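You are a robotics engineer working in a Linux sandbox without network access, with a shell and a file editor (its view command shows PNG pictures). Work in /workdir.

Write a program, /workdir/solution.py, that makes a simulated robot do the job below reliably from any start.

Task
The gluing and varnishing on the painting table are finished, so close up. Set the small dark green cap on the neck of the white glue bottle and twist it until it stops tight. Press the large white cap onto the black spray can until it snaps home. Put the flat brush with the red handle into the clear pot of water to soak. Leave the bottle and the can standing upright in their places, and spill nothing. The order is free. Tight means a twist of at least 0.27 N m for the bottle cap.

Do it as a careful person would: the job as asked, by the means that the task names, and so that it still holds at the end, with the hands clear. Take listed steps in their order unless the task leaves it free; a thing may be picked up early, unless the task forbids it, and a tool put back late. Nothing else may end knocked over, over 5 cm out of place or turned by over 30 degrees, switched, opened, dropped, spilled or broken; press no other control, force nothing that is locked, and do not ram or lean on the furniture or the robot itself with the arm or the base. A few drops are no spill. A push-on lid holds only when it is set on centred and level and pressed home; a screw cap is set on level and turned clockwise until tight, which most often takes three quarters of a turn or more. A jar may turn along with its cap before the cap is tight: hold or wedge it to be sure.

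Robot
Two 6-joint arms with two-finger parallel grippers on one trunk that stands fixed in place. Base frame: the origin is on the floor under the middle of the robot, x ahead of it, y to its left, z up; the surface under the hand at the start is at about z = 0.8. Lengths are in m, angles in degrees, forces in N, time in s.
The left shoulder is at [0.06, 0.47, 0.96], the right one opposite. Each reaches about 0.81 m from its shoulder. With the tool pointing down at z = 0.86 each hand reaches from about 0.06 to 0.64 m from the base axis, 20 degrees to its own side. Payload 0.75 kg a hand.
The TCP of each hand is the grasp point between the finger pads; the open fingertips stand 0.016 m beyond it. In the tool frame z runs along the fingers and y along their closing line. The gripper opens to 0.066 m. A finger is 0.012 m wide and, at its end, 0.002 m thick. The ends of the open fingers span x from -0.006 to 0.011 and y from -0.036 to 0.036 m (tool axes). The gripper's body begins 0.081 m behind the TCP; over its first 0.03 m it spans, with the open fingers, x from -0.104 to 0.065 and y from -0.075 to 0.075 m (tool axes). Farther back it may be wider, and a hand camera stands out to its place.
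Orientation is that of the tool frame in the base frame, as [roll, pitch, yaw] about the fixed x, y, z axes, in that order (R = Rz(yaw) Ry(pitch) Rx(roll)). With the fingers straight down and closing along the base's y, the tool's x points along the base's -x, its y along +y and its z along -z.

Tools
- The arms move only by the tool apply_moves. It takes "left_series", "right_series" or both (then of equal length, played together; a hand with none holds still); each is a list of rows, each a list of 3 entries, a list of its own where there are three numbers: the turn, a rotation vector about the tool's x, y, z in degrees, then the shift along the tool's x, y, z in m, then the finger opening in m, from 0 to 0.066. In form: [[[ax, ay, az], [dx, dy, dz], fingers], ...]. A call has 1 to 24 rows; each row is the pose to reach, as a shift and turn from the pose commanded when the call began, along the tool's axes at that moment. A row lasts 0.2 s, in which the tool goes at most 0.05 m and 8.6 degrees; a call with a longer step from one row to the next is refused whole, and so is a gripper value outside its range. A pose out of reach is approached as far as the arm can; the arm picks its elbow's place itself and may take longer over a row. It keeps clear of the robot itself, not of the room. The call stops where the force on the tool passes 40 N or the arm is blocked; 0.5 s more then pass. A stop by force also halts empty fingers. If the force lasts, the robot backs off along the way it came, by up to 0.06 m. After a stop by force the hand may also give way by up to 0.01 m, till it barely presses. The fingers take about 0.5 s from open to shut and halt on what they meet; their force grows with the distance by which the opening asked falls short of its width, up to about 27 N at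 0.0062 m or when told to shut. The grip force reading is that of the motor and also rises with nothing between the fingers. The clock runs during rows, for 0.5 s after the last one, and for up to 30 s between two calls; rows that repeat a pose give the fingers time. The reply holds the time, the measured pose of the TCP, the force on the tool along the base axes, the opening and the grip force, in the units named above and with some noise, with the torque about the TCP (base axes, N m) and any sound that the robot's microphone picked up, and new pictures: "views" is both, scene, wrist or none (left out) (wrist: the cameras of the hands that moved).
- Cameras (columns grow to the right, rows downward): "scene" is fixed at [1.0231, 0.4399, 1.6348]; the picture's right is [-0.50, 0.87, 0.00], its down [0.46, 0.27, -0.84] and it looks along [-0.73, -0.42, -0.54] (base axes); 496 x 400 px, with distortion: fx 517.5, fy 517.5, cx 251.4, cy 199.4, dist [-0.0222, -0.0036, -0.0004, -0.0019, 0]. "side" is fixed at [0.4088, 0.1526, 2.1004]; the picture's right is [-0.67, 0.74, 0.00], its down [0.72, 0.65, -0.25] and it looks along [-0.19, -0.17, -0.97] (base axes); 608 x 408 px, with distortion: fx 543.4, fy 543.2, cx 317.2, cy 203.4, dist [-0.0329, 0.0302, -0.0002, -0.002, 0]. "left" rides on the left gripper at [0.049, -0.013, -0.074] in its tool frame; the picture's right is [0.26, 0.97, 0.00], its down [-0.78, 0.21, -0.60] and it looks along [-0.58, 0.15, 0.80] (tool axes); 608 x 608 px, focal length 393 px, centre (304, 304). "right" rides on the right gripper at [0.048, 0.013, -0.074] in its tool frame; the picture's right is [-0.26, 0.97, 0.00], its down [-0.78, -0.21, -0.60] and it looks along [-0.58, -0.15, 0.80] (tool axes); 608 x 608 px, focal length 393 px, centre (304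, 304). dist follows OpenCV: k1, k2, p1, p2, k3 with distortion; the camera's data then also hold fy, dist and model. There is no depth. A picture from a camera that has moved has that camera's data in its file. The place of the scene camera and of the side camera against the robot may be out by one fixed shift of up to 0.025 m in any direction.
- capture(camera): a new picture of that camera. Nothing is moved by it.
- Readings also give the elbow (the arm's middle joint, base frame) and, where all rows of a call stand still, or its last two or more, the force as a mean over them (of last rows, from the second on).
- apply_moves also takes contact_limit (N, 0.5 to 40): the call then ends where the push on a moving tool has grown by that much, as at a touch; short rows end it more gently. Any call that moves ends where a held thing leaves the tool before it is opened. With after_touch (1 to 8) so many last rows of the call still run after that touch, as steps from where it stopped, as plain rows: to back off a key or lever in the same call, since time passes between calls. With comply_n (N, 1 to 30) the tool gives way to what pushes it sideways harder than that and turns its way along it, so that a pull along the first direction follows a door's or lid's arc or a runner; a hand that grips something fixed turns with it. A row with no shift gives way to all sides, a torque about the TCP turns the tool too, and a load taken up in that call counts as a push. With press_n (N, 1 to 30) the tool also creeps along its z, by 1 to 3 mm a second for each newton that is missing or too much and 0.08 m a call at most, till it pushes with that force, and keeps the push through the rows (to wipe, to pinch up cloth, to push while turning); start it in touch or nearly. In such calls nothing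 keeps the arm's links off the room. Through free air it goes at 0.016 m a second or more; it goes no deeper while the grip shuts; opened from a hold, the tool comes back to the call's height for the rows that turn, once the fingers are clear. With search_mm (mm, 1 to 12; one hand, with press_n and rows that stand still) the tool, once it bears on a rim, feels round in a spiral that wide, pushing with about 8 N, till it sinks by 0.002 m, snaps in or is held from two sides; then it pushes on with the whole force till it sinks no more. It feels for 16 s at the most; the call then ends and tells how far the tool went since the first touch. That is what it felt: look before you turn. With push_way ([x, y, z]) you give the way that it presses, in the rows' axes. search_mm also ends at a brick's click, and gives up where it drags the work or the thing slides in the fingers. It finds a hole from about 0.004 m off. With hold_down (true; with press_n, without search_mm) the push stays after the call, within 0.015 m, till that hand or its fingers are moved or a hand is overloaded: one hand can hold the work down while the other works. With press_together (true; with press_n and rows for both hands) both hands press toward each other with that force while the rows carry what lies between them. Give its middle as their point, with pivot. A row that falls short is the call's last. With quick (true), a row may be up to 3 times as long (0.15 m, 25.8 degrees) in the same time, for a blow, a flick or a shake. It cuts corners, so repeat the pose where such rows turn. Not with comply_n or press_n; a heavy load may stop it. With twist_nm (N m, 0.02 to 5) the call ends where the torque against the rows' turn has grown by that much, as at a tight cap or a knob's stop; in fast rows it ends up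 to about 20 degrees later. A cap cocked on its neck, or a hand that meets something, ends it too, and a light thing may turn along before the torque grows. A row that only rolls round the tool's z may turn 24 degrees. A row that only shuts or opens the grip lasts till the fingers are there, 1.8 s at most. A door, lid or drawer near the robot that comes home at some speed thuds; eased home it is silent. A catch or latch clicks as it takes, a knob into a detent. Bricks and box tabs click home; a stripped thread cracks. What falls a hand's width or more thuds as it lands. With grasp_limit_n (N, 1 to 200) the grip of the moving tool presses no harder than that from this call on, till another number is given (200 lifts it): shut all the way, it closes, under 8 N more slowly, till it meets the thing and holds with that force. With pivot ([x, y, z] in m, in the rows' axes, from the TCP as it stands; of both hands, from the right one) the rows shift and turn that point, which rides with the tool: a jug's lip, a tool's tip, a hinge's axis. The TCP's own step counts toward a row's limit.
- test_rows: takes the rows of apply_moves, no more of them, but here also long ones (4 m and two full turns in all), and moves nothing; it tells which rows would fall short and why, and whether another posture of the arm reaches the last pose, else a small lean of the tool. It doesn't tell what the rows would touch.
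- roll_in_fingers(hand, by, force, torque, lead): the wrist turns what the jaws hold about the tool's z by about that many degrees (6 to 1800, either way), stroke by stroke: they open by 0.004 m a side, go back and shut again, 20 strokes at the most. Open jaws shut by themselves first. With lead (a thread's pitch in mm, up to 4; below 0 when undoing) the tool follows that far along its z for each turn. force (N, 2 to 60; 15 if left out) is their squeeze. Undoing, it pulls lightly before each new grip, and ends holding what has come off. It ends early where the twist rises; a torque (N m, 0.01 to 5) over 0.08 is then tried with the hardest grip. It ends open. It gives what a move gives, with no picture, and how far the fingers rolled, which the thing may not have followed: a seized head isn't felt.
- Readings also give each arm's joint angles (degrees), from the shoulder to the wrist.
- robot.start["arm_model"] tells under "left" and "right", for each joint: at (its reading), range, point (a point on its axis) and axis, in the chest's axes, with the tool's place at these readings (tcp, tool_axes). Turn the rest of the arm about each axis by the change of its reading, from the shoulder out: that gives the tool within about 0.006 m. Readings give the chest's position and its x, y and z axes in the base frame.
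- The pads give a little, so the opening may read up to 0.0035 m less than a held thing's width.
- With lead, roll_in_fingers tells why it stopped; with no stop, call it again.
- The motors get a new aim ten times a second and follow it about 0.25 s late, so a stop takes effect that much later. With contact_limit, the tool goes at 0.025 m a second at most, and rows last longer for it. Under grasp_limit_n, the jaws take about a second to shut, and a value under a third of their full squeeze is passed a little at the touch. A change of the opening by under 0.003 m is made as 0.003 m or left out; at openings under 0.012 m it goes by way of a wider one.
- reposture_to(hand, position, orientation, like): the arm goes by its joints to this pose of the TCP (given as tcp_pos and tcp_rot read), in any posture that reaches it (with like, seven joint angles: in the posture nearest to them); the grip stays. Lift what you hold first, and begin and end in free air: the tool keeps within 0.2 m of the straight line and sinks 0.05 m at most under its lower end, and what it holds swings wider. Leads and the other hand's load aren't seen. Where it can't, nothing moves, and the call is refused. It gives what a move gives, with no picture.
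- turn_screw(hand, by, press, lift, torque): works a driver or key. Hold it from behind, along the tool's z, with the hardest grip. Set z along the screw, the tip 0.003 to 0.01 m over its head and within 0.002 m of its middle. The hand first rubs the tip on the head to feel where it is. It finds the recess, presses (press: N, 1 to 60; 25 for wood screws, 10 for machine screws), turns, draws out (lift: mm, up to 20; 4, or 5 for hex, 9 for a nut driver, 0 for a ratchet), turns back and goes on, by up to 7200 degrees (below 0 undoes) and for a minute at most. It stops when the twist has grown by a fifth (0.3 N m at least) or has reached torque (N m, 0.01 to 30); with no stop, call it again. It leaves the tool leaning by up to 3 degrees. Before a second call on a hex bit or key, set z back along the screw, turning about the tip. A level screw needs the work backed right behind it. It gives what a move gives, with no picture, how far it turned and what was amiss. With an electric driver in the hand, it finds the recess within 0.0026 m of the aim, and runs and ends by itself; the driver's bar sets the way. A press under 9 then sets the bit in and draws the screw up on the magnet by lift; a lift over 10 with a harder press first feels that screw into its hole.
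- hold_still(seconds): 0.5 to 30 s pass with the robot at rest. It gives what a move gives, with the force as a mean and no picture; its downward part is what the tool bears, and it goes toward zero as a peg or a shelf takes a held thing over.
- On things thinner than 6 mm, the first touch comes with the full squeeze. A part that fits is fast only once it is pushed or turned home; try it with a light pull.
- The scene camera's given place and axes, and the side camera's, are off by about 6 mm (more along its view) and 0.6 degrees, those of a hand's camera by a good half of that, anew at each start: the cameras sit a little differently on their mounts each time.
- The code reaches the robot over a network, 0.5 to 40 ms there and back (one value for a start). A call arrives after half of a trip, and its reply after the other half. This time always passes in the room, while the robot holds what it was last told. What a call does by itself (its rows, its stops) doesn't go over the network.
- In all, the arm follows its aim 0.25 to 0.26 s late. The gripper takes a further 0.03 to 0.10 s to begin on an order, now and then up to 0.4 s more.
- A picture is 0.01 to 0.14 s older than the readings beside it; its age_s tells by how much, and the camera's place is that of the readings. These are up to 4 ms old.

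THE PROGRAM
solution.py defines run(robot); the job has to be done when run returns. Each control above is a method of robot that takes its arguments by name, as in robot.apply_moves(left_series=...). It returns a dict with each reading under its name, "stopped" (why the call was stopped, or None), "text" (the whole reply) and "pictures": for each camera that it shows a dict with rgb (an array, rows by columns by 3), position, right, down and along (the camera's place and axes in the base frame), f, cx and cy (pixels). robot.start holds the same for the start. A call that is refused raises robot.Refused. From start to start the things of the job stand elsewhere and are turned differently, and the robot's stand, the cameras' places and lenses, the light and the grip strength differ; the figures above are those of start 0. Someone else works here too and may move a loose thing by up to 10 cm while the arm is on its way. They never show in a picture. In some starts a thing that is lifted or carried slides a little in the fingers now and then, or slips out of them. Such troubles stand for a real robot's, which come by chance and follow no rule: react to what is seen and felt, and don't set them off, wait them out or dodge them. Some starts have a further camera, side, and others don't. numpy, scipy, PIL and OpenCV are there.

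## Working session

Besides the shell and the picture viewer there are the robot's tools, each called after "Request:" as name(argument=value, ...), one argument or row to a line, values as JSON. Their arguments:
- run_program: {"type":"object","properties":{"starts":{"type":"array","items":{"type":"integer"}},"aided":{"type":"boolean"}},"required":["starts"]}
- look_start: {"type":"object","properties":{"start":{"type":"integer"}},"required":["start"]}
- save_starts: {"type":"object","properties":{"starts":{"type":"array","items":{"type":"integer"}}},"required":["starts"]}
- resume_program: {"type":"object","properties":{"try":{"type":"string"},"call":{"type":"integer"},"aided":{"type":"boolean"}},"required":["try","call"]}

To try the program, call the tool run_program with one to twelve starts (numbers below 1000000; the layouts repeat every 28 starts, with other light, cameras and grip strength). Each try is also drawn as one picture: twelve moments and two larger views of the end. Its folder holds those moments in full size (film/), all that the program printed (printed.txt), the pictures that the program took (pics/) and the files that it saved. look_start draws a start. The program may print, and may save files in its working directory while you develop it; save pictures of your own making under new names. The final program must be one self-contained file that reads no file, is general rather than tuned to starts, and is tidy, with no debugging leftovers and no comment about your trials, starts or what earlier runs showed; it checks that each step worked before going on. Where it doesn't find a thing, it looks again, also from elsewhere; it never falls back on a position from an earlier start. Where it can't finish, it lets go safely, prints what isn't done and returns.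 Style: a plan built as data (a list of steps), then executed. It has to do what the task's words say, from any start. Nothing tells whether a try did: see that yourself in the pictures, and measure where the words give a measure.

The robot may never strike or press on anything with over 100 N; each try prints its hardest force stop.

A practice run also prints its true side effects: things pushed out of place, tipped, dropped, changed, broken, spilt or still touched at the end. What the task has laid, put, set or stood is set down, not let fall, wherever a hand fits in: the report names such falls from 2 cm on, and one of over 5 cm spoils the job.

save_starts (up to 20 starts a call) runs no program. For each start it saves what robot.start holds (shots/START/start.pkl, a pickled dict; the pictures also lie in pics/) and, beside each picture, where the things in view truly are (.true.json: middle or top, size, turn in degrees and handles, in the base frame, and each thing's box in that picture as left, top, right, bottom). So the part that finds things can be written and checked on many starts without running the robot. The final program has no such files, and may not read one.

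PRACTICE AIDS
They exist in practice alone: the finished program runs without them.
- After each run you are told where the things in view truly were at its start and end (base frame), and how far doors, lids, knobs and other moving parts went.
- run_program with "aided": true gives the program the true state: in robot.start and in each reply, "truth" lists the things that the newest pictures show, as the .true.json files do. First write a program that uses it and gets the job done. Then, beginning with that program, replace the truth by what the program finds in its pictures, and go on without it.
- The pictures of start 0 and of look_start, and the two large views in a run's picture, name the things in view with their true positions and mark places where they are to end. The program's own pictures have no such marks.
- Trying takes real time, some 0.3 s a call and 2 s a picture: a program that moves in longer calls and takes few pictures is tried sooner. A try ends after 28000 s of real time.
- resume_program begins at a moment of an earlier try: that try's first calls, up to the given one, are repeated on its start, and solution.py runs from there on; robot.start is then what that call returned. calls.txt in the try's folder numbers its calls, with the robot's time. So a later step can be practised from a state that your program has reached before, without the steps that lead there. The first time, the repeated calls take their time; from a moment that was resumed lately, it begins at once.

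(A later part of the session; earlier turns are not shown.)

View /workdir/view/m_scene.png

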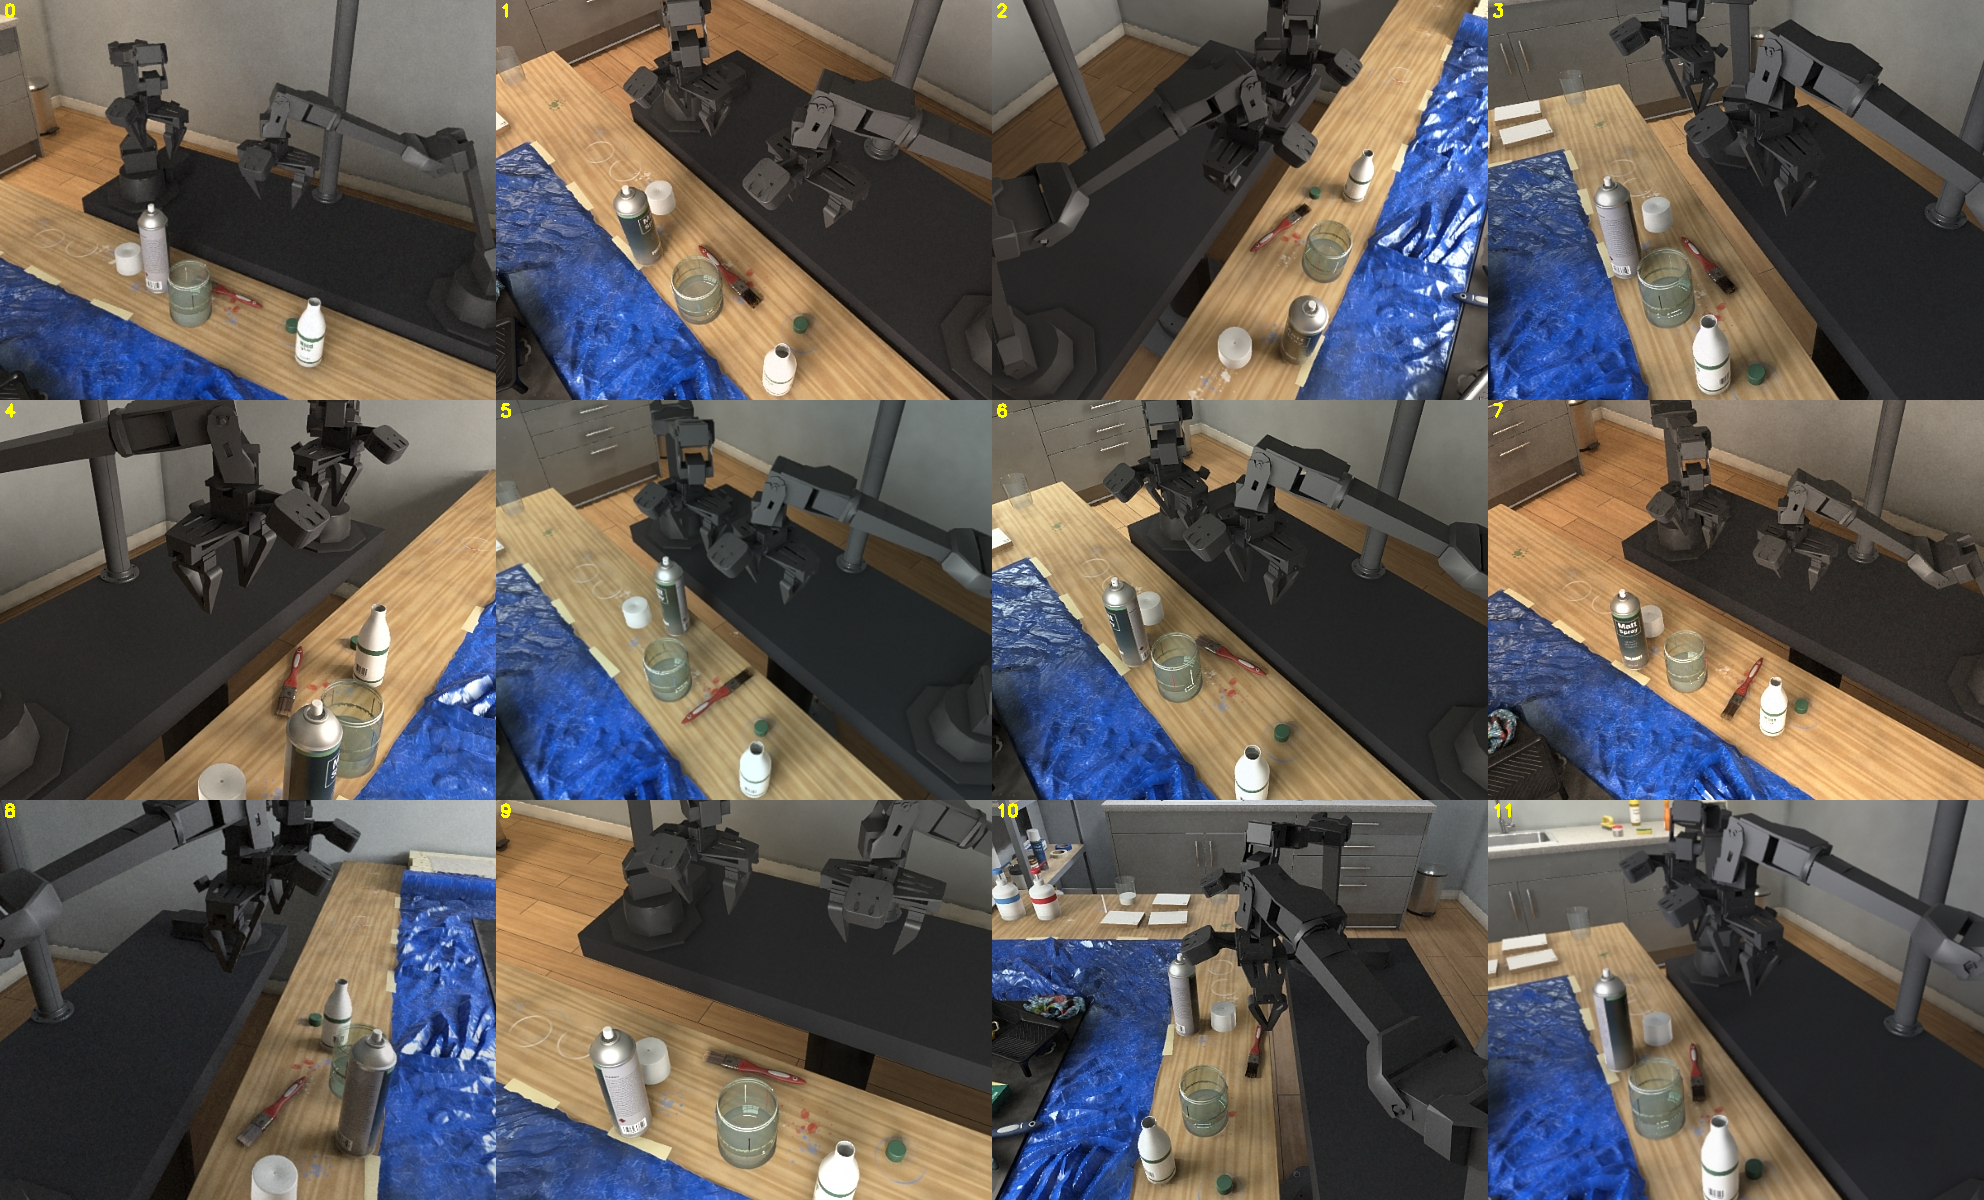

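View /workdir/view/m_right.png

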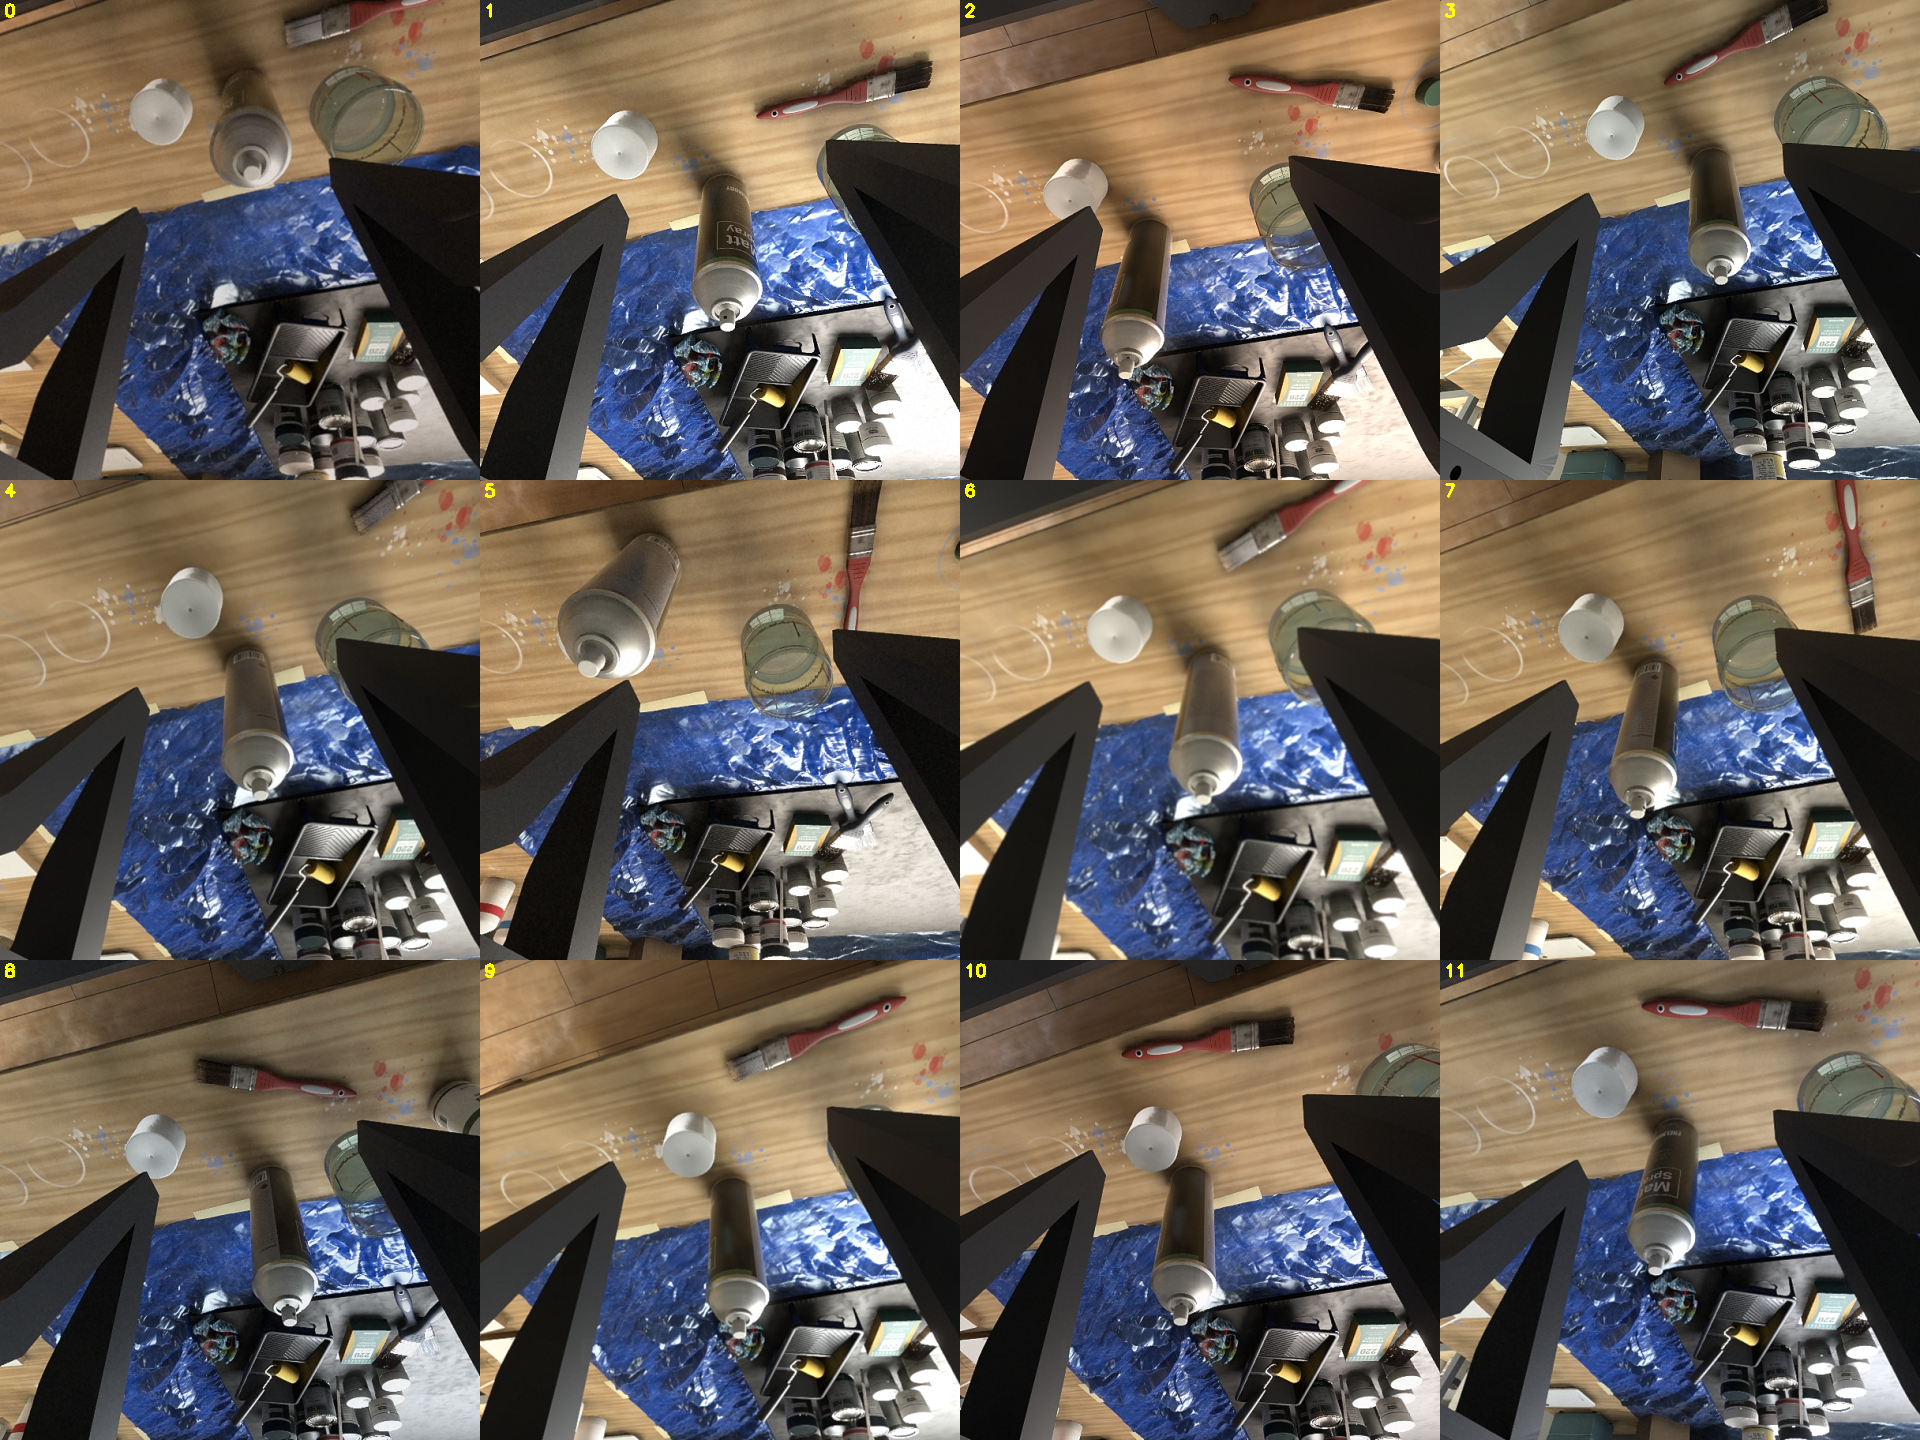

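View /workdir/view/m_left.png

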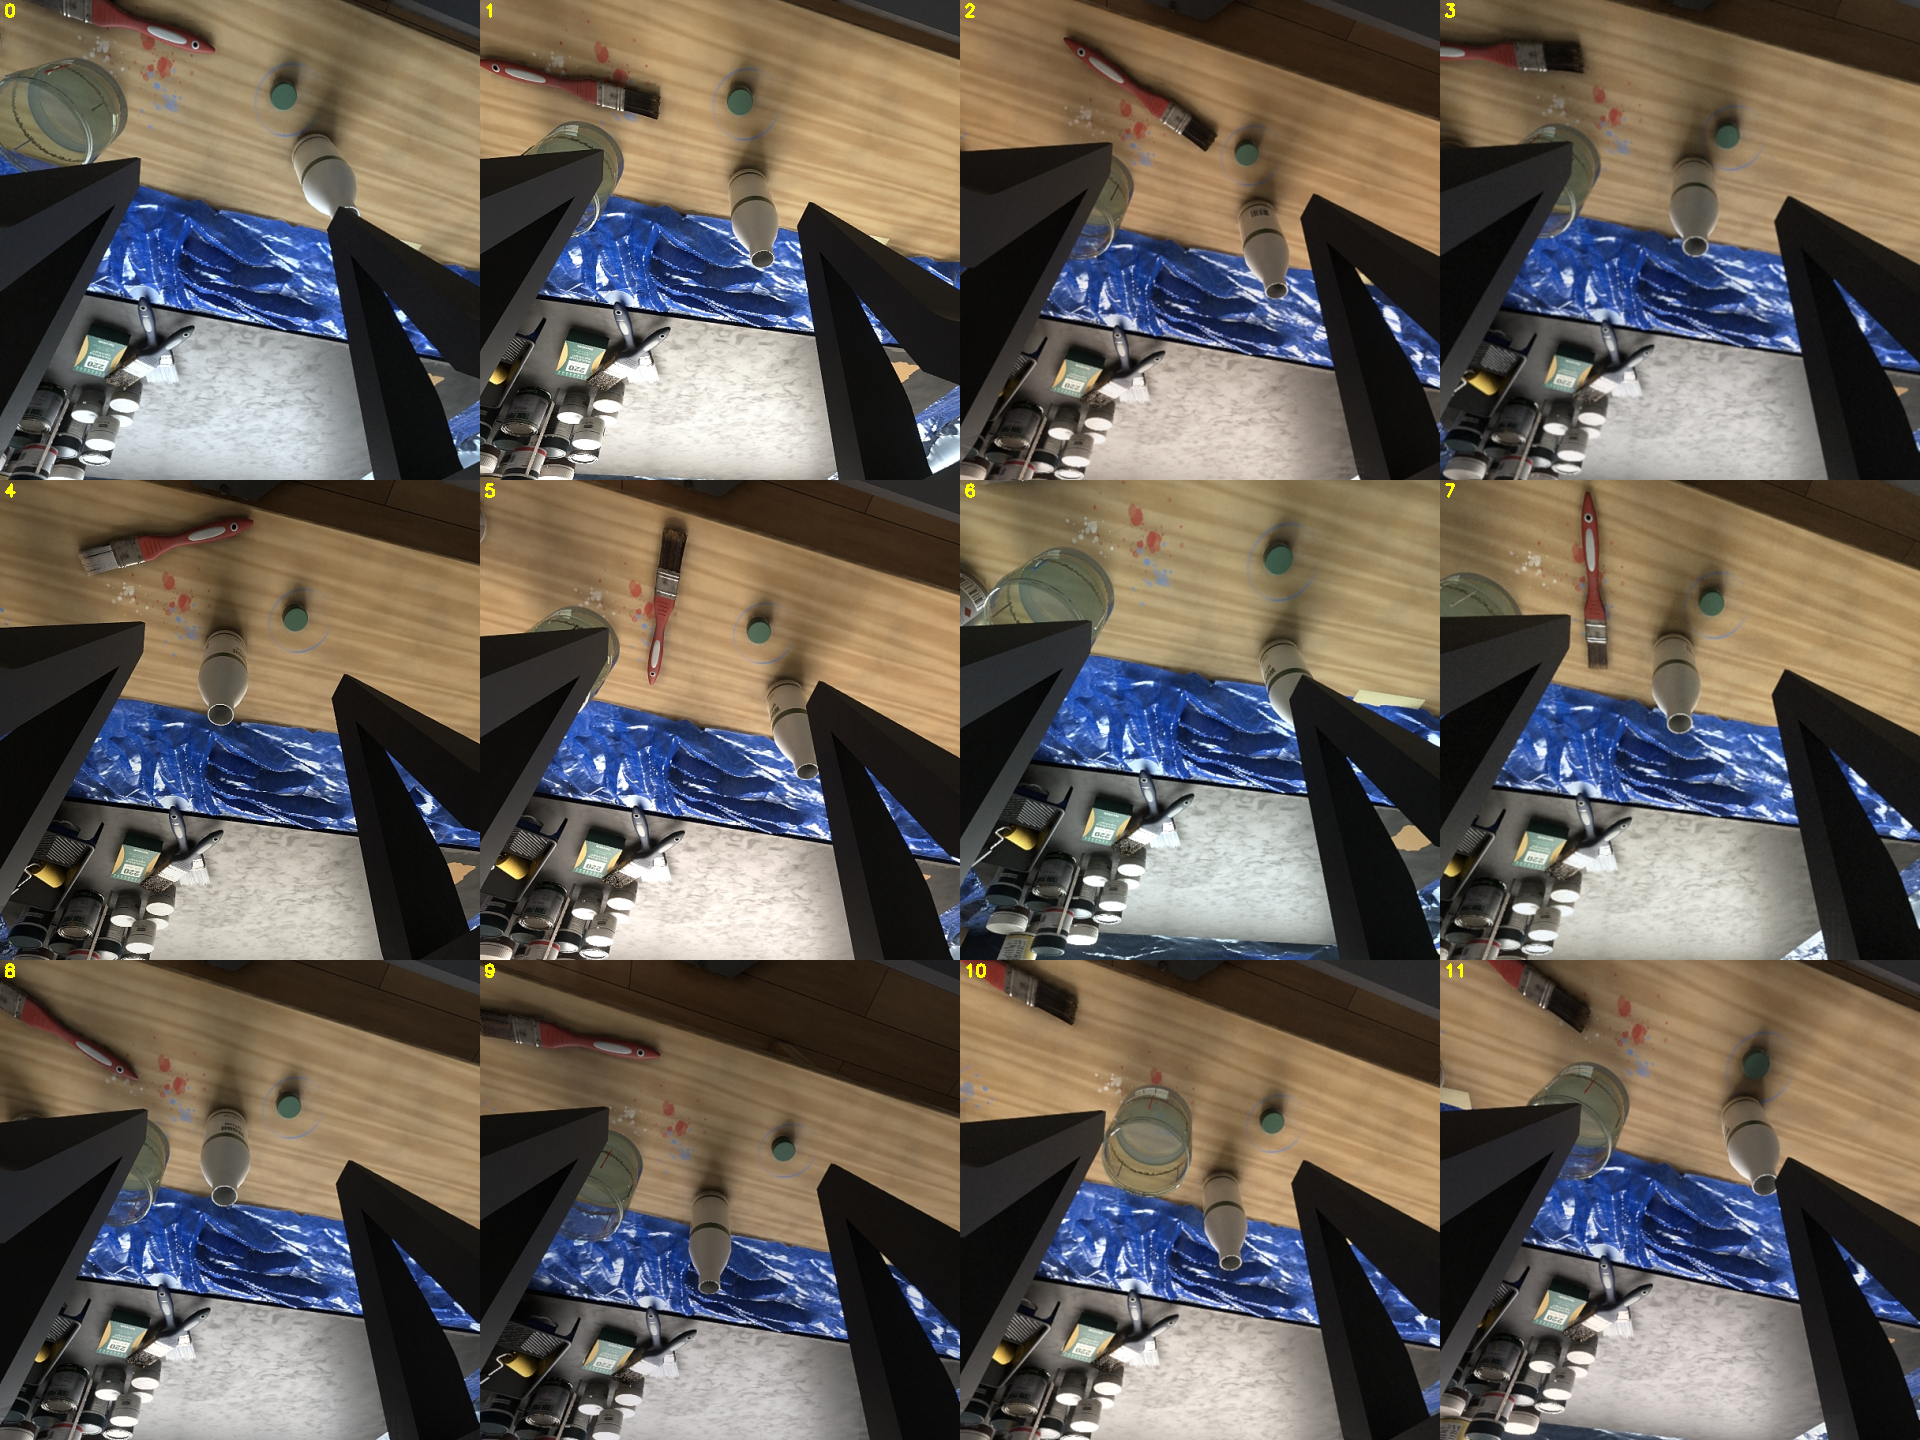

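```bash
cd /workdir; cat > solution.py <<'E'
import os, sys, time, pickle
import numpy as np
def run(robot):
    print(os.getcwd(), os.listdir('.'), os.path.exists('/workdir/dev'), sys.version)
    print([a for a in dir(robot) if not a.startswith('_')])
    print(robot.start.keys())
    print(robot.start.get('truth'))
    r=robot.apply_moves(right_series=[[[0,0,0],[0,0,-0.01*i],0.066] for i in range(1,4)],views='wrist')
    print(r['text']); print(r.keys()); print(r['pictures'].keys())
    r=robot.apply_moves(left_series=[[[0,0,0],[0,0.01*i,0],0.066] for i in range(1,11)])
    print(r['text'])
    r=robot.hold_still(seconds=0.5)
    print(r['text'])
    r=robot.capture(camera='left')
    print(r['text']); print(r.keys())
    r=robot.test_rows(left_series=[[[0,0,0],[-0.3,-0.2,0],0.066]])
    print(r)
    r=robot.apply_moves(left_series=[[[0,0,0],[0,0,0],0.0]]*2,views='wrist')
    print(r['text'])
    t=time.process_time(); a=np.random.rand(1000,1000); b=a@a; print(time.process_time()-t, os.cpu_count())
E
```

```text
(no output)
```

Request:
run_program(
  starts=[0],
  aided=true,
)

```text
start 0: the program ran to its end; ended at 6 s after 6 calls; force stops 0; side effects: none; picture: runs/003_start0/film.png
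truly, at the start (base frame, m): glue bottle middle [0.346, 0.194, 0.878], turned 95.0 degrees; spray can middle [0.325, -0.206, 0.905], turned 14.0 degrees; small brush middle [0.27, -0.053, 0.805], turned -90.0 degrees; brush pot middle [0.364, -0.086, 0.86], turned -105.0 degrees; spray nozzle middle [0.325, -0.206, 1.022], slid to -0.0 (shut 0.0, open 0.003); bottle cap middle [0.29, 0.13, 0.809], turned -90.0 degrees; spray can cap middle [0.31, -0.31, 0.827], turned -90.0 degrees
truly, at the end (base frame, m): glue bottle middle [0.346, 0.194, 0.878], turned 95.0 degrees; spray can middle [0.325, -0.206, 0.905], turned 14.0 degrees; small brush middle [0.27, -0.053, 0.805], turned -90.0 degrees; brush pot middle [0.364, -0.086, 0.86], turned -105.0 degrees; spray nozzle middle [0.325, -0.206, 1.022], slid to -0.0 (shut 0.0, open 0.003); bottle cap middle [0.29, 0.13, 0.809], turned -90.0 degrees; spray can cap middle [0.31, -0.31, 0.827], turned -90.0 degrees
truly, parts that move: spray nozzle slides from 0 (shut) to 3 (open) mm: -0 at the start, -0 to -0 on the way, -0 at the end
 [49.0, 2.5, 0.0, 63.5, 0.1, 113.9, 48.9]
right_elbow: [0.1078, -0.4148, 1.257]
chest position: [0.0001, 0.0001, 0.9599]
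chest axes: [[1.0, 0.0, 0.0], [0.0, 1.0, 0.0], [0.0, 0.0, 1.0]]
taken
dict_keys(['stopped', 'text', 'taken', 'truth', 'pictures'])
{'stopped': None, 'text': 'left hand would fall short: row 1 (row 1: joint 5 at its end (1 is at the shoulder); short by 0.241 m and 0.0 degrees; no clear posture reaches the last pose from here)', 'left hand would fall short': 'row 1 (row 1: joint 5 at its end (1 is at the shoulder); short by 0.241 m and 0.0 degrees; no clear posture reaches the last pose from here)', 'truth': [{'name': 'glue bottle', 'centre': [0.346, 0.194, 0.878], 'size': [0.054, 0.054, 0.157], 'yaw': 95.0, 'tilt': 0, 'foot_top_z': [0.8, 0.957]}, {'name': 'spray can', 'centre': [0.325, -0.206, 0.905], 'size': [0.064, 0.064, 0.21], 'yaw': 14.0, 'tilt': 0, 'foot_top_z': [0.8, 1.01]}, {'name': 'small brush', 'centre': [0.27, -0.053, 0.805], 'size': [0.192, 0.025, 0.01], 'yaw': -90.0, 'tilt': 0, 'foot_top_z': [0.8, 0.81]}, {'name': 'brush pot', 'centre': [0.364, -0.086, 0.86], 'size': [0.094, 0.092, 0.12], 'yaw': -105.0, 'tilt': 0, 'foot_top_z': [0.8, 0.92]}, {'name': 'spray nozzle', 'centre': [0.325, -0.206, 1.022], 'moves': 'slides', 'axis': [0.0, 0.0, -1.0], 'now': -0.0, 'shut_open': [0.0, 0.003]}, {'name': 'bottle cap', 'centre': [0.29, 0.13, 0.809], 'size': [0.03, 0.03, 0.018], 'yaw': -90.0, 'tilt': 0, 'foot_top_z': [0.8, 0.818]}, {'name': 'spray can cap', 'centre': [0.31, -0.31, 0.827], 'size': [0.067, 0.066, 0.054], 'yaw': -90.0, 'tilt': 0, 'foot_top_z': [0.8, 0.854]}], 'pictures': {}}
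time_s: 6.2
left_tcp_pos: [0.2822, 0.169, 1.1115]
left_tcp_rot: [178.8, -1.0, 180.0]
left_wrist_force: [7.9, -12.3, 6.1]
left_mean force: [8.94, -13.49, 6.68]
left_moment: [0.08, -0.1, 0.04]
left_gripper_width: 0.0
left_grasp_force: 20.8
left_joint angles: [53.5, 5.0, 0.0, 74.0, 0.2, 102.6, 53.4]
left_elbow: [0.1109, 0.401, 1.2541]
right_tcp_pos: [0.2874, -0.2076, 1.1793]
right_tcp_rot: [179.9, 0.0, -179.9]
right_wrist_force: [-7.5, -7.6, -10.5]
right_mean force: [-8.53, -8.69, -11.16]
right_moment: [0.13, -0.23, -0.05]
right_gripper_width: 0.066
right_grasp_force: 0.1
right_joint angles: [49.0, 2.6, 0.0, 63.5, 0.1, 113.9, 48.9]
right_elbow: [0.1078, -0.4148, 1.257]
left joints allow a turn about the tool's z of: [220.0, -120.0]
chest position: [0.0001, 0.0001, 0.9599]
chest axes: [[1.0, 0.0, 0.0], [0.0, 1.0, 0.0], [0.0, 0.0, 1.0]]
0.06971242899999996 2
```

```bash
cd /workdir; ls -R runs/003_start0; cat runs/003_start0/calls.txt; cut -c1-600 runs/003_start0/printed.txt | head -120
```

```text
runs/003_start0:
calls.txt
film
film.png
pics
printed.txt
solution.py

runs/003_start0/film:
00_0s.png
01_0s.png
02_0s.png
03_6s.png
04_6s.png
05_6s.png
06_6s.png
07_6s.png
08_6s.png
09_6s.png
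10_6s.png
11_6s.png

runs/003_start0/pics:
000_left.json
000_left.png
000_right.json
000_right.png
000_scene.json
000_scene.png
000_side.json
000_side.png
001_right.json
001_right.png
004_left.json
004_left.png
006_left.json
006_left.png
1 1.2 s apply_moves
2 3.7 s apply_moves
3 4.8 s hold_still
4 4.8 s capture
5 4.8 s test_rows
6 6.2 s apply_moves
/workdir/runs/003_start0 ['.link', 'solution.py', 'printed.txt', 'pics'] True 3.13.15 (main, Aug  5 2026, 12:25:43) [GCC 15.3.0]
['Refused', 'start']
dict_keys(['stopped', 'text', 'time_s', 'left_tcp_pos', 'left_tcp_rot', 'left_wrist_force', 'left_moment', 'left_gripper_width', 'left_grasp_force', 'left_joint angles', 'left_elbow', 'right_tcp_pos', 'right_tcp_rot', 'right_wrist_force', 'right_moment', 'right_gripper_width', 'right_grasp_force', 'right_joint angles', 'right_elbow', 'chest position', 'chest axes', 'truth', 'pictures', 'arm_model'])
[{'name': 'glue bottle', 'centre': [0.346, 0.194, 0.878], 'size': [0.054, 0.054, 0.157], 'yaw': 95.0, 'tilt': 0, 'foot_top_z': [0.8, 0.957]}, {'name': 'spray can', 'centre': [0.325, -0.206, 0.905], 'size': [0.064, 0.064, 0.21], 'yaw': 14.0, 'tilt': 0, 'foot_top_z': [0.8, 1.01]}, {'name': 'small brush', 'centre': [0.27, -0.053, 0.805], 'size': [0.192, 0.025, 0.01], 'yaw': -90.0, 'tilt': 0, 'foot_top_z': [0.8, 0.81]}, {'name': 'brush pot', 'centre': [0.364, -0.086, 0.86], 'size': [0.094, 0.092, 0.12], 'yaw': -105.0, 'tilt': 0, 'foot_top_z': [0.8, 0.92]}, {'name': 'spray nozzle', 'centre': [0.325
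time_s: 1.2
left_tcp_pos: [0.2822, 0.0712, 1.1149]
left_tcp_rot: [179.5, -0.2, 179.9]
left_wrist_force: [6.8, -12.4, 10.4]
left_moment: [0.28, 0.17, 0.01]
left_gripper_width: 0.066
left_grasp_force: 0.2
left_joint angles: [60.9, 24.3, 0.0, 45.1, 0.0, 111.2, 60.8]
left_elbow: [0.1459, 0.3149, 1.209]
right_tcp_pos: [0.287, -0.2082, 1.1783]
right_tcp_rot: [180.0, 0.0, -179.9]
right_wrist_force: [-11.0, -11.1, -16.1]
right_moment: [0.17, -0.33, -0.03]
right_gripper_width: 0.066
right_grasp_force: 0.0
right_joint angles: [49.0, 2.4, 0.0, 63.9, 0.1, 113.8, 48.9]
right_elbow: [0.107, -0.4159, 1.2572]
right joints allow a turn about the tool's z of: [120.0, -220.0]
chest position: [0.0001, 0.0001, 0.9599]
chest axes: [[1.0, 0.0, 0.0], [0.0, 1.0, 0.0], [0.0, 0.0, 1.0]]
dict_keys(['stopped', 'text', 'time_s', 'left_tcp_pos', 'left_tcp_rot', 'left_wrist_force', 'left_moment', 'left_gripper_width', 'left_grasp_force', 'left_joint angles', 'left_elbow', 'right_tcp_pos', 'right_tcp_rot', 'right_wrist_force', 'right_moment', 'right_gripper_width', 'right_grasp_force', 'right_joint angles', 'right_elbow', "right joints allow a turn about the tool's z of", 'chest position', 'chest axes', 'truth', 'pictures'])
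dict_keys(['right'])
time_s: 3.7
left_tcp_pos: [0.2824, 0.1683, 1.1113]
left_tcp_rot: [178.7, -0.9, 179.9]
left_wrist_force: [10.6, -15.9, 9.4]
left_moment: [0.26, 0.17, 0.06]
left_gripper_width: 0.066
left_grasp_force: 0.0
left_joint angles: [53.6, 5.1, 0.0, 73.8, 0.0, 102.7, 53.5]
left_elbow: [0.1109, 0.401, 1.2541]
right_tcp_pos: [0.2875, -0.2078, 1.1788]
right_tcp_rot: [179.9, 0.0, -179.9]
right_wrist_force: [-9.6, -10.4, -13.3]
right_moment: [0.15, -0.31, -0.09]
right_gripper_width: 0.066
right_grasp_force: 0.0
right_joint angles: [49.0, 2.5, 0.0, 63.6, 0.1, 113.9, 48.9]
right_elbow: [0.1078, -0.4148, 1.257]
left joints allow a turn about the tool's z of: [220.0, -120.0]
chest position: [0.0001, 0.0001, 0.9599]
chest axes: [[1.0, 0.0, 0.0], [0.0, 1.0, 0.0], [0.0, 0.0, 1.0]]
time_s: 4.8
left_tcp_pos: [0.2822, 0.1687, 1.1113]
left_tcp_rot: [178.7, -0.9, 179.9]
left_wrist_force: [9.8, -14.5, 9.7]
left_mean force: [10.38, -15.75, 9.1]
left_moment: [0.25, 0.13, 0.07]
left_gripper_width: 0.066
left_grasp_force: 0.1
left_joint angles: [53.6, 5.0, 0.0, 73.9, 0.0, 102.6, 53.5]
left_elbow: [0.1109, 0.401, 1.2541]
right_tcp_pos: [0.2873, -0.2076, 1.1791]
right_tcp_rot: [179.9, 0.0, -179.9]
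right_wrist_force: [-8.6, -10.1, -12.0]
right_mean force: [-9.18, -9.8, -12.56]
right_moment: [0.15, -0.22, -0.05]
right_gripper_width: 0.066
right_grasp_force: 0.0
right_joint angles: [49.0, 2.5, 0.0, 63.5, 0.1, 113.9, 48.9]
right_elbow: [0.1078, -0.4148, 1.257]
chest position: [0.0001, 0.0001, 0.9599]
chest axes: [[1.0, 0.0, 0.0], [0.0, 1.0, 0.0], [0.0, 0.0, 1.0]]
taken
dict_keys(['stopped', 'text', 'taken', 'truth', 'pictures'])
{'stopped': None, 'text': 'left hand would fall short: row 1 (row 1: joint 5 at its end (1 is at the shoulder); short by 0.241 m and 0.0 degrees; no clear posture reaches the last pose from here)', 'left hand would fall short': 'row 1 (row 1: joint 5 at its end (1 is at the shoulder); short by 0.241 m and 0.0 degrees; no clear posture reaches the last pose from here)', 'truth': [{'name': 'glue bottle', 'centre': [0.346, 0.194, 0.878], 'size': [0.054, 0.054, 0.157], 'yaw': 95.0, 'tilt': 0, 'foot_top_z': [0.8, 0.957]}, {'name': 'spray can', 'centre': [0.325, -0.206, 0.905], 'size': [0.064, 0.064
time_s: 6.2
left_tcp_pos: [0.2822, 0.169, 1.1115]
left_tcp_rot: [178.8, -1.0, 180.0]
left_wrist_force: [7.9, -12.3, 6.1]
left_mean force: [8.94, -13.49, 6.68]
left_moment: [0.08, -0.1, 0.04]
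left_gripper_width: 0.0
left_grasp_force: 20.8
left_joint angles: [53.5, 5.0, 0.0, 74.0, 0.2, 102.6, 53.4]
left_elbow: [0.1109, 0.401, 1.2541]
right_tcp_pos: [0.2874, -0.2076, 1.1793]
right_tcp_rot: [179.9, 0.0, -179.9]
right_wrist_force: [-7.5, -7.6, -10.5]
right_mean force: [-8.53, -8.69, -11.16]
right_moment: [0.13, -0.23, -0.05]
right_gripper_width: 0.066
right_grasp_force: 0.1
right_joint angles: [49.0, 2.6, 0.0, 63.5, 0.1, 113.9, 48.9]
right_elbow: [0.1078, -0.4148, 1.257]
left joints allow a turn about the tool's z of: [220.0, -120.0]
chest position: [0.0001, 0.0001, 0.9599]
chest axes: [[1.0, 0.0, 0.0], [0.0, 1.0, 0.0], [0.0, 0.0, 1.0]]
0.06971242899999996 2
```

```bash
cd /workdir; cat > dev/lib0.py <<'E'
import numpy as np, pickle, os
from scipy.spatial.transform import Rotation as Rot
D=np.pi/180
def Rx(a): return Rot.from_rotvec([a*D,0,0]).as_matrix()
def Ry(a): return Rot.from_rotvec([0,a*D,0]).as_matrix()
def Rz(a): return Rot.from_rotvec([0,0,a*D]).as_matrix()
def rv(R): return Rot.from_matrix(R).as_rotvec()/D
def vr(v): return Rot.from_rotvec(np.asarray(v,float)*D).as_matrix()
def rpy(a): return Rot.from_euler('xyz',a,degrees=True).as_matrix()
DOWN=np.diag([-1.,1,-1])
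TOOL=np.array([[0,0,1.],[0,1,0],[-1,0,0]])
SH={'left':np.array([.06,.47,.96]),'right':np.array([.06,-.47,.96])}
SG={'left':-1,'right':1}
L1=np.hypot(.3,.06); A1=np.arctan2(.06,.3)/D; L2=.3; L3=.1997
LO=np.array([-175,-104,2,-175,-105,-175.]); HI=np.array([175,70,178,175,126,175.])
def fk(h,q,full=False):
    s=SG[h]; R=Rz(s*q[0]); e=SH[h]+R@Ry(q[1]+A1)@[0,0,L1]
    Rf=R@Ry(q[1]+q[2]-90); w=e+Rf[:,0]*L2
    Rt=Rf@Rx(s*q[3])@Ry(q[4])@Rx(s*q[5])@TOOL
    p=w+Rt[:,2]*L3
    return (p,Rt,e,w) if full else (p,Rt)
def ik(h,p,R,near=None):
    s=SG[h]; w=np.asarray(p)-R[:,2]*L3-SH[h]
    yaw=np.arctan2(w[1],w[0])/D; r=np.hypot(w[0],w[1]); d=np.hypot(r,w[2])
    c=(d*d-L1*L1-L2*L2)/(2*L1*L2)
    if abs(c)>1: return None
    b=np.arccos(c); up=np.arctan2(r,w[2])-np.arctan2(L2*np.sin(b),L1+L2*np.cos(b))
    q2=up/D-A1; q3=b/D+A1
    M=(Rz(yaw)@Ry(q2+q3-90)).T@R@TOOL.T
    out=[]
    for sg in (1,-1):
        q5=sg*np.arccos(np.clip(M[0,0],-1,1))/D
        q4=np.arctan2(sg*M[1,0],-sg*M[2,0])/D; q6=np.arctan2(sg*M[0,1],sg*M[0,2])/D
        q=np.array([s*yaw,q2,q3,s*q4,q5,s*q6])
        if (q>=LO).all() and (q<=HI).all(): out.append(q)
    if not out: return None
    near=np.array([0,0,0,0,90,0]) if near is None else near
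    return min(out,key=lambda q:abs(q-near)[3:5].sum())
def aim(head,tilt=0,roll=0):
    """tool leaning by tilt toward heading head, then rolled about own z"""
    return Rz(head)@Ry(-tilt)@DOWN@Rz(roll)
class Bot:
    def __init__(s,robot):
        s.r=robot; s.last=robot.start; s.log=[]; s.n=0; s.width={h:robot.start[h+'_gripper_width'] for h in SH}
        s.keep('start',{},robot.start)
    def keep(s,name,kw,r):
        e={k:v for k,v in r.items() if k not in('pictures','text')}
        e['pictures']={c:{k:v for k,v in p.items() if k!='rgb'} for c,p in r.get('pictures',{}).items()}
        e['call']=name; e['n']=s.n; e['kw']=kw; s.log.append(e)
        pickle.dump(s.log,open('log.pkl','wb'))
    def call(s,name,**kw):
        r=getattr(s.r,name)(**kw); s.n+=1
        if 'left_tcp_pos' in r: s.last=r
        s.keep(name,kw,r)
        if r['stopped']: print(s.n,name,'STOP',r['stopped'])
        return r
    def pose(s,h): return np.array(s.last[h+'_tcp_pos']),rpy(s.last[h+'_tcp_rot'])
    def q(s,h): return np.delete(s.last[h+'_joint angles'],2)
    def rows(s,h,p,R,step=.03,turn=7,width=None,n=None):
        p0,R0=s.pose(h); dp=R0.T@(np.asarray(p)-p0); dr=rv(R0.T@R)
        n=n or max(1,int(np.ceil(max(np.linalg.norm(dp)/step,np.linalg.norm(dr)/turn))))
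        if width is not None: s.width[h]=width
        return [[(dr*i/n).tolist(),(dp*i/n).tolist(),s.width[h]] for i in range(1,n+1)]
    def move(s,h,p,R=None,step=.03,turn=7,width=None,fix=1,**kw):
        R=s.pose(h)[1] if R is None else R
        while True:
            rows=s.rows(h,p,R,step,turn,width)
            r=s.call('apply_moves',**{h+'_series':rows[:24]},**kw)
            if len(rows)<=24 or r['stopped']: break
        for i in range(fix):
            if r['stopped']: break
            r=s.call('apply_moves',**{h+'_series':s.rows(h,p,R)},**kw)
        return r
    def grip(s,h,w,n=2,**kw):
        s.width[h]=w
        return s.call('apply_moves',**{h+'_series':[[[0,0,0],[0,0,0],w]]*n},**kw)
    def pic(s,c):
        return s.call('capture',camera=c)['pictures'][c]
    def show(s,h,tag=''):
        l=s.last
        print(s.n,tag,h,'t',l['time_s'],'p',l[h+'_tcp_pos'],'r',l[h+'_tcp_rot'],'F',l[h+'_wrist_force'],'M',l[h+'_moment'],'w',l[h+'_gripper_width'],'g',l[h+'_grasp_force'])
    def extra(s,r):
        keys=('time_s','tcp_pos','tcp_rot','wrist_force','moment','gripper_width','grasp_force','joint angles','elbow','chest','joints allow')
        print('   ',s.n,[l for l in r['text'].split('\n') if not any(k in l.split(':')[0] for k in keys)])
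    def truth(s,name):
        for e in reversed(s.log):
            for t in e.get('truth') or []:
                if t['name']==name: return t
E
cat > solution.py <<'E'
import sys; sys.path.insert(0,'/workdir/dev')
from lib0 import *
def run(robot):
    b=Bot(robot)
    rng=np.random.default_rng(1)
    for h in ('left','right'):
        p,R=fk(h,b.q(h)); print(p-b.pose(h)[0], rv(R.T@b.pose(h)[1]), ik(h,*b.pose(h))-b.q(h))
    b.move('right',[.25,-.42,1.15],aim(10),fix=0)
    for h,s in (('left',1),('right',-1)):
        n=0
        while n<26:
            p=np.array([rng.uniform(.2,.48),s*rng.uniform(0.0,.36),rng.uniform(1.0 if s>0 else 1.08,1.18)])
            head=-s*rng.uniform(-10,90); tilt=rng.uniform(-20,25)*(rng.random()<.6); roll=rng.uniform(-50,50)
            R=aim(head,tilt,roll)
            q=ik(h,p,R)
            if q is None or q[4]>120 or q[2]<22: continue
            b.move(h,p,R,fix=0); b.call('hold_still',seconds=.5); b.pic(h); b.show(h); n+=1
        b.move(h,[.25,s*.42,1.15],aim(-10*s),fix=0)
E
```

```text
(no output)
```

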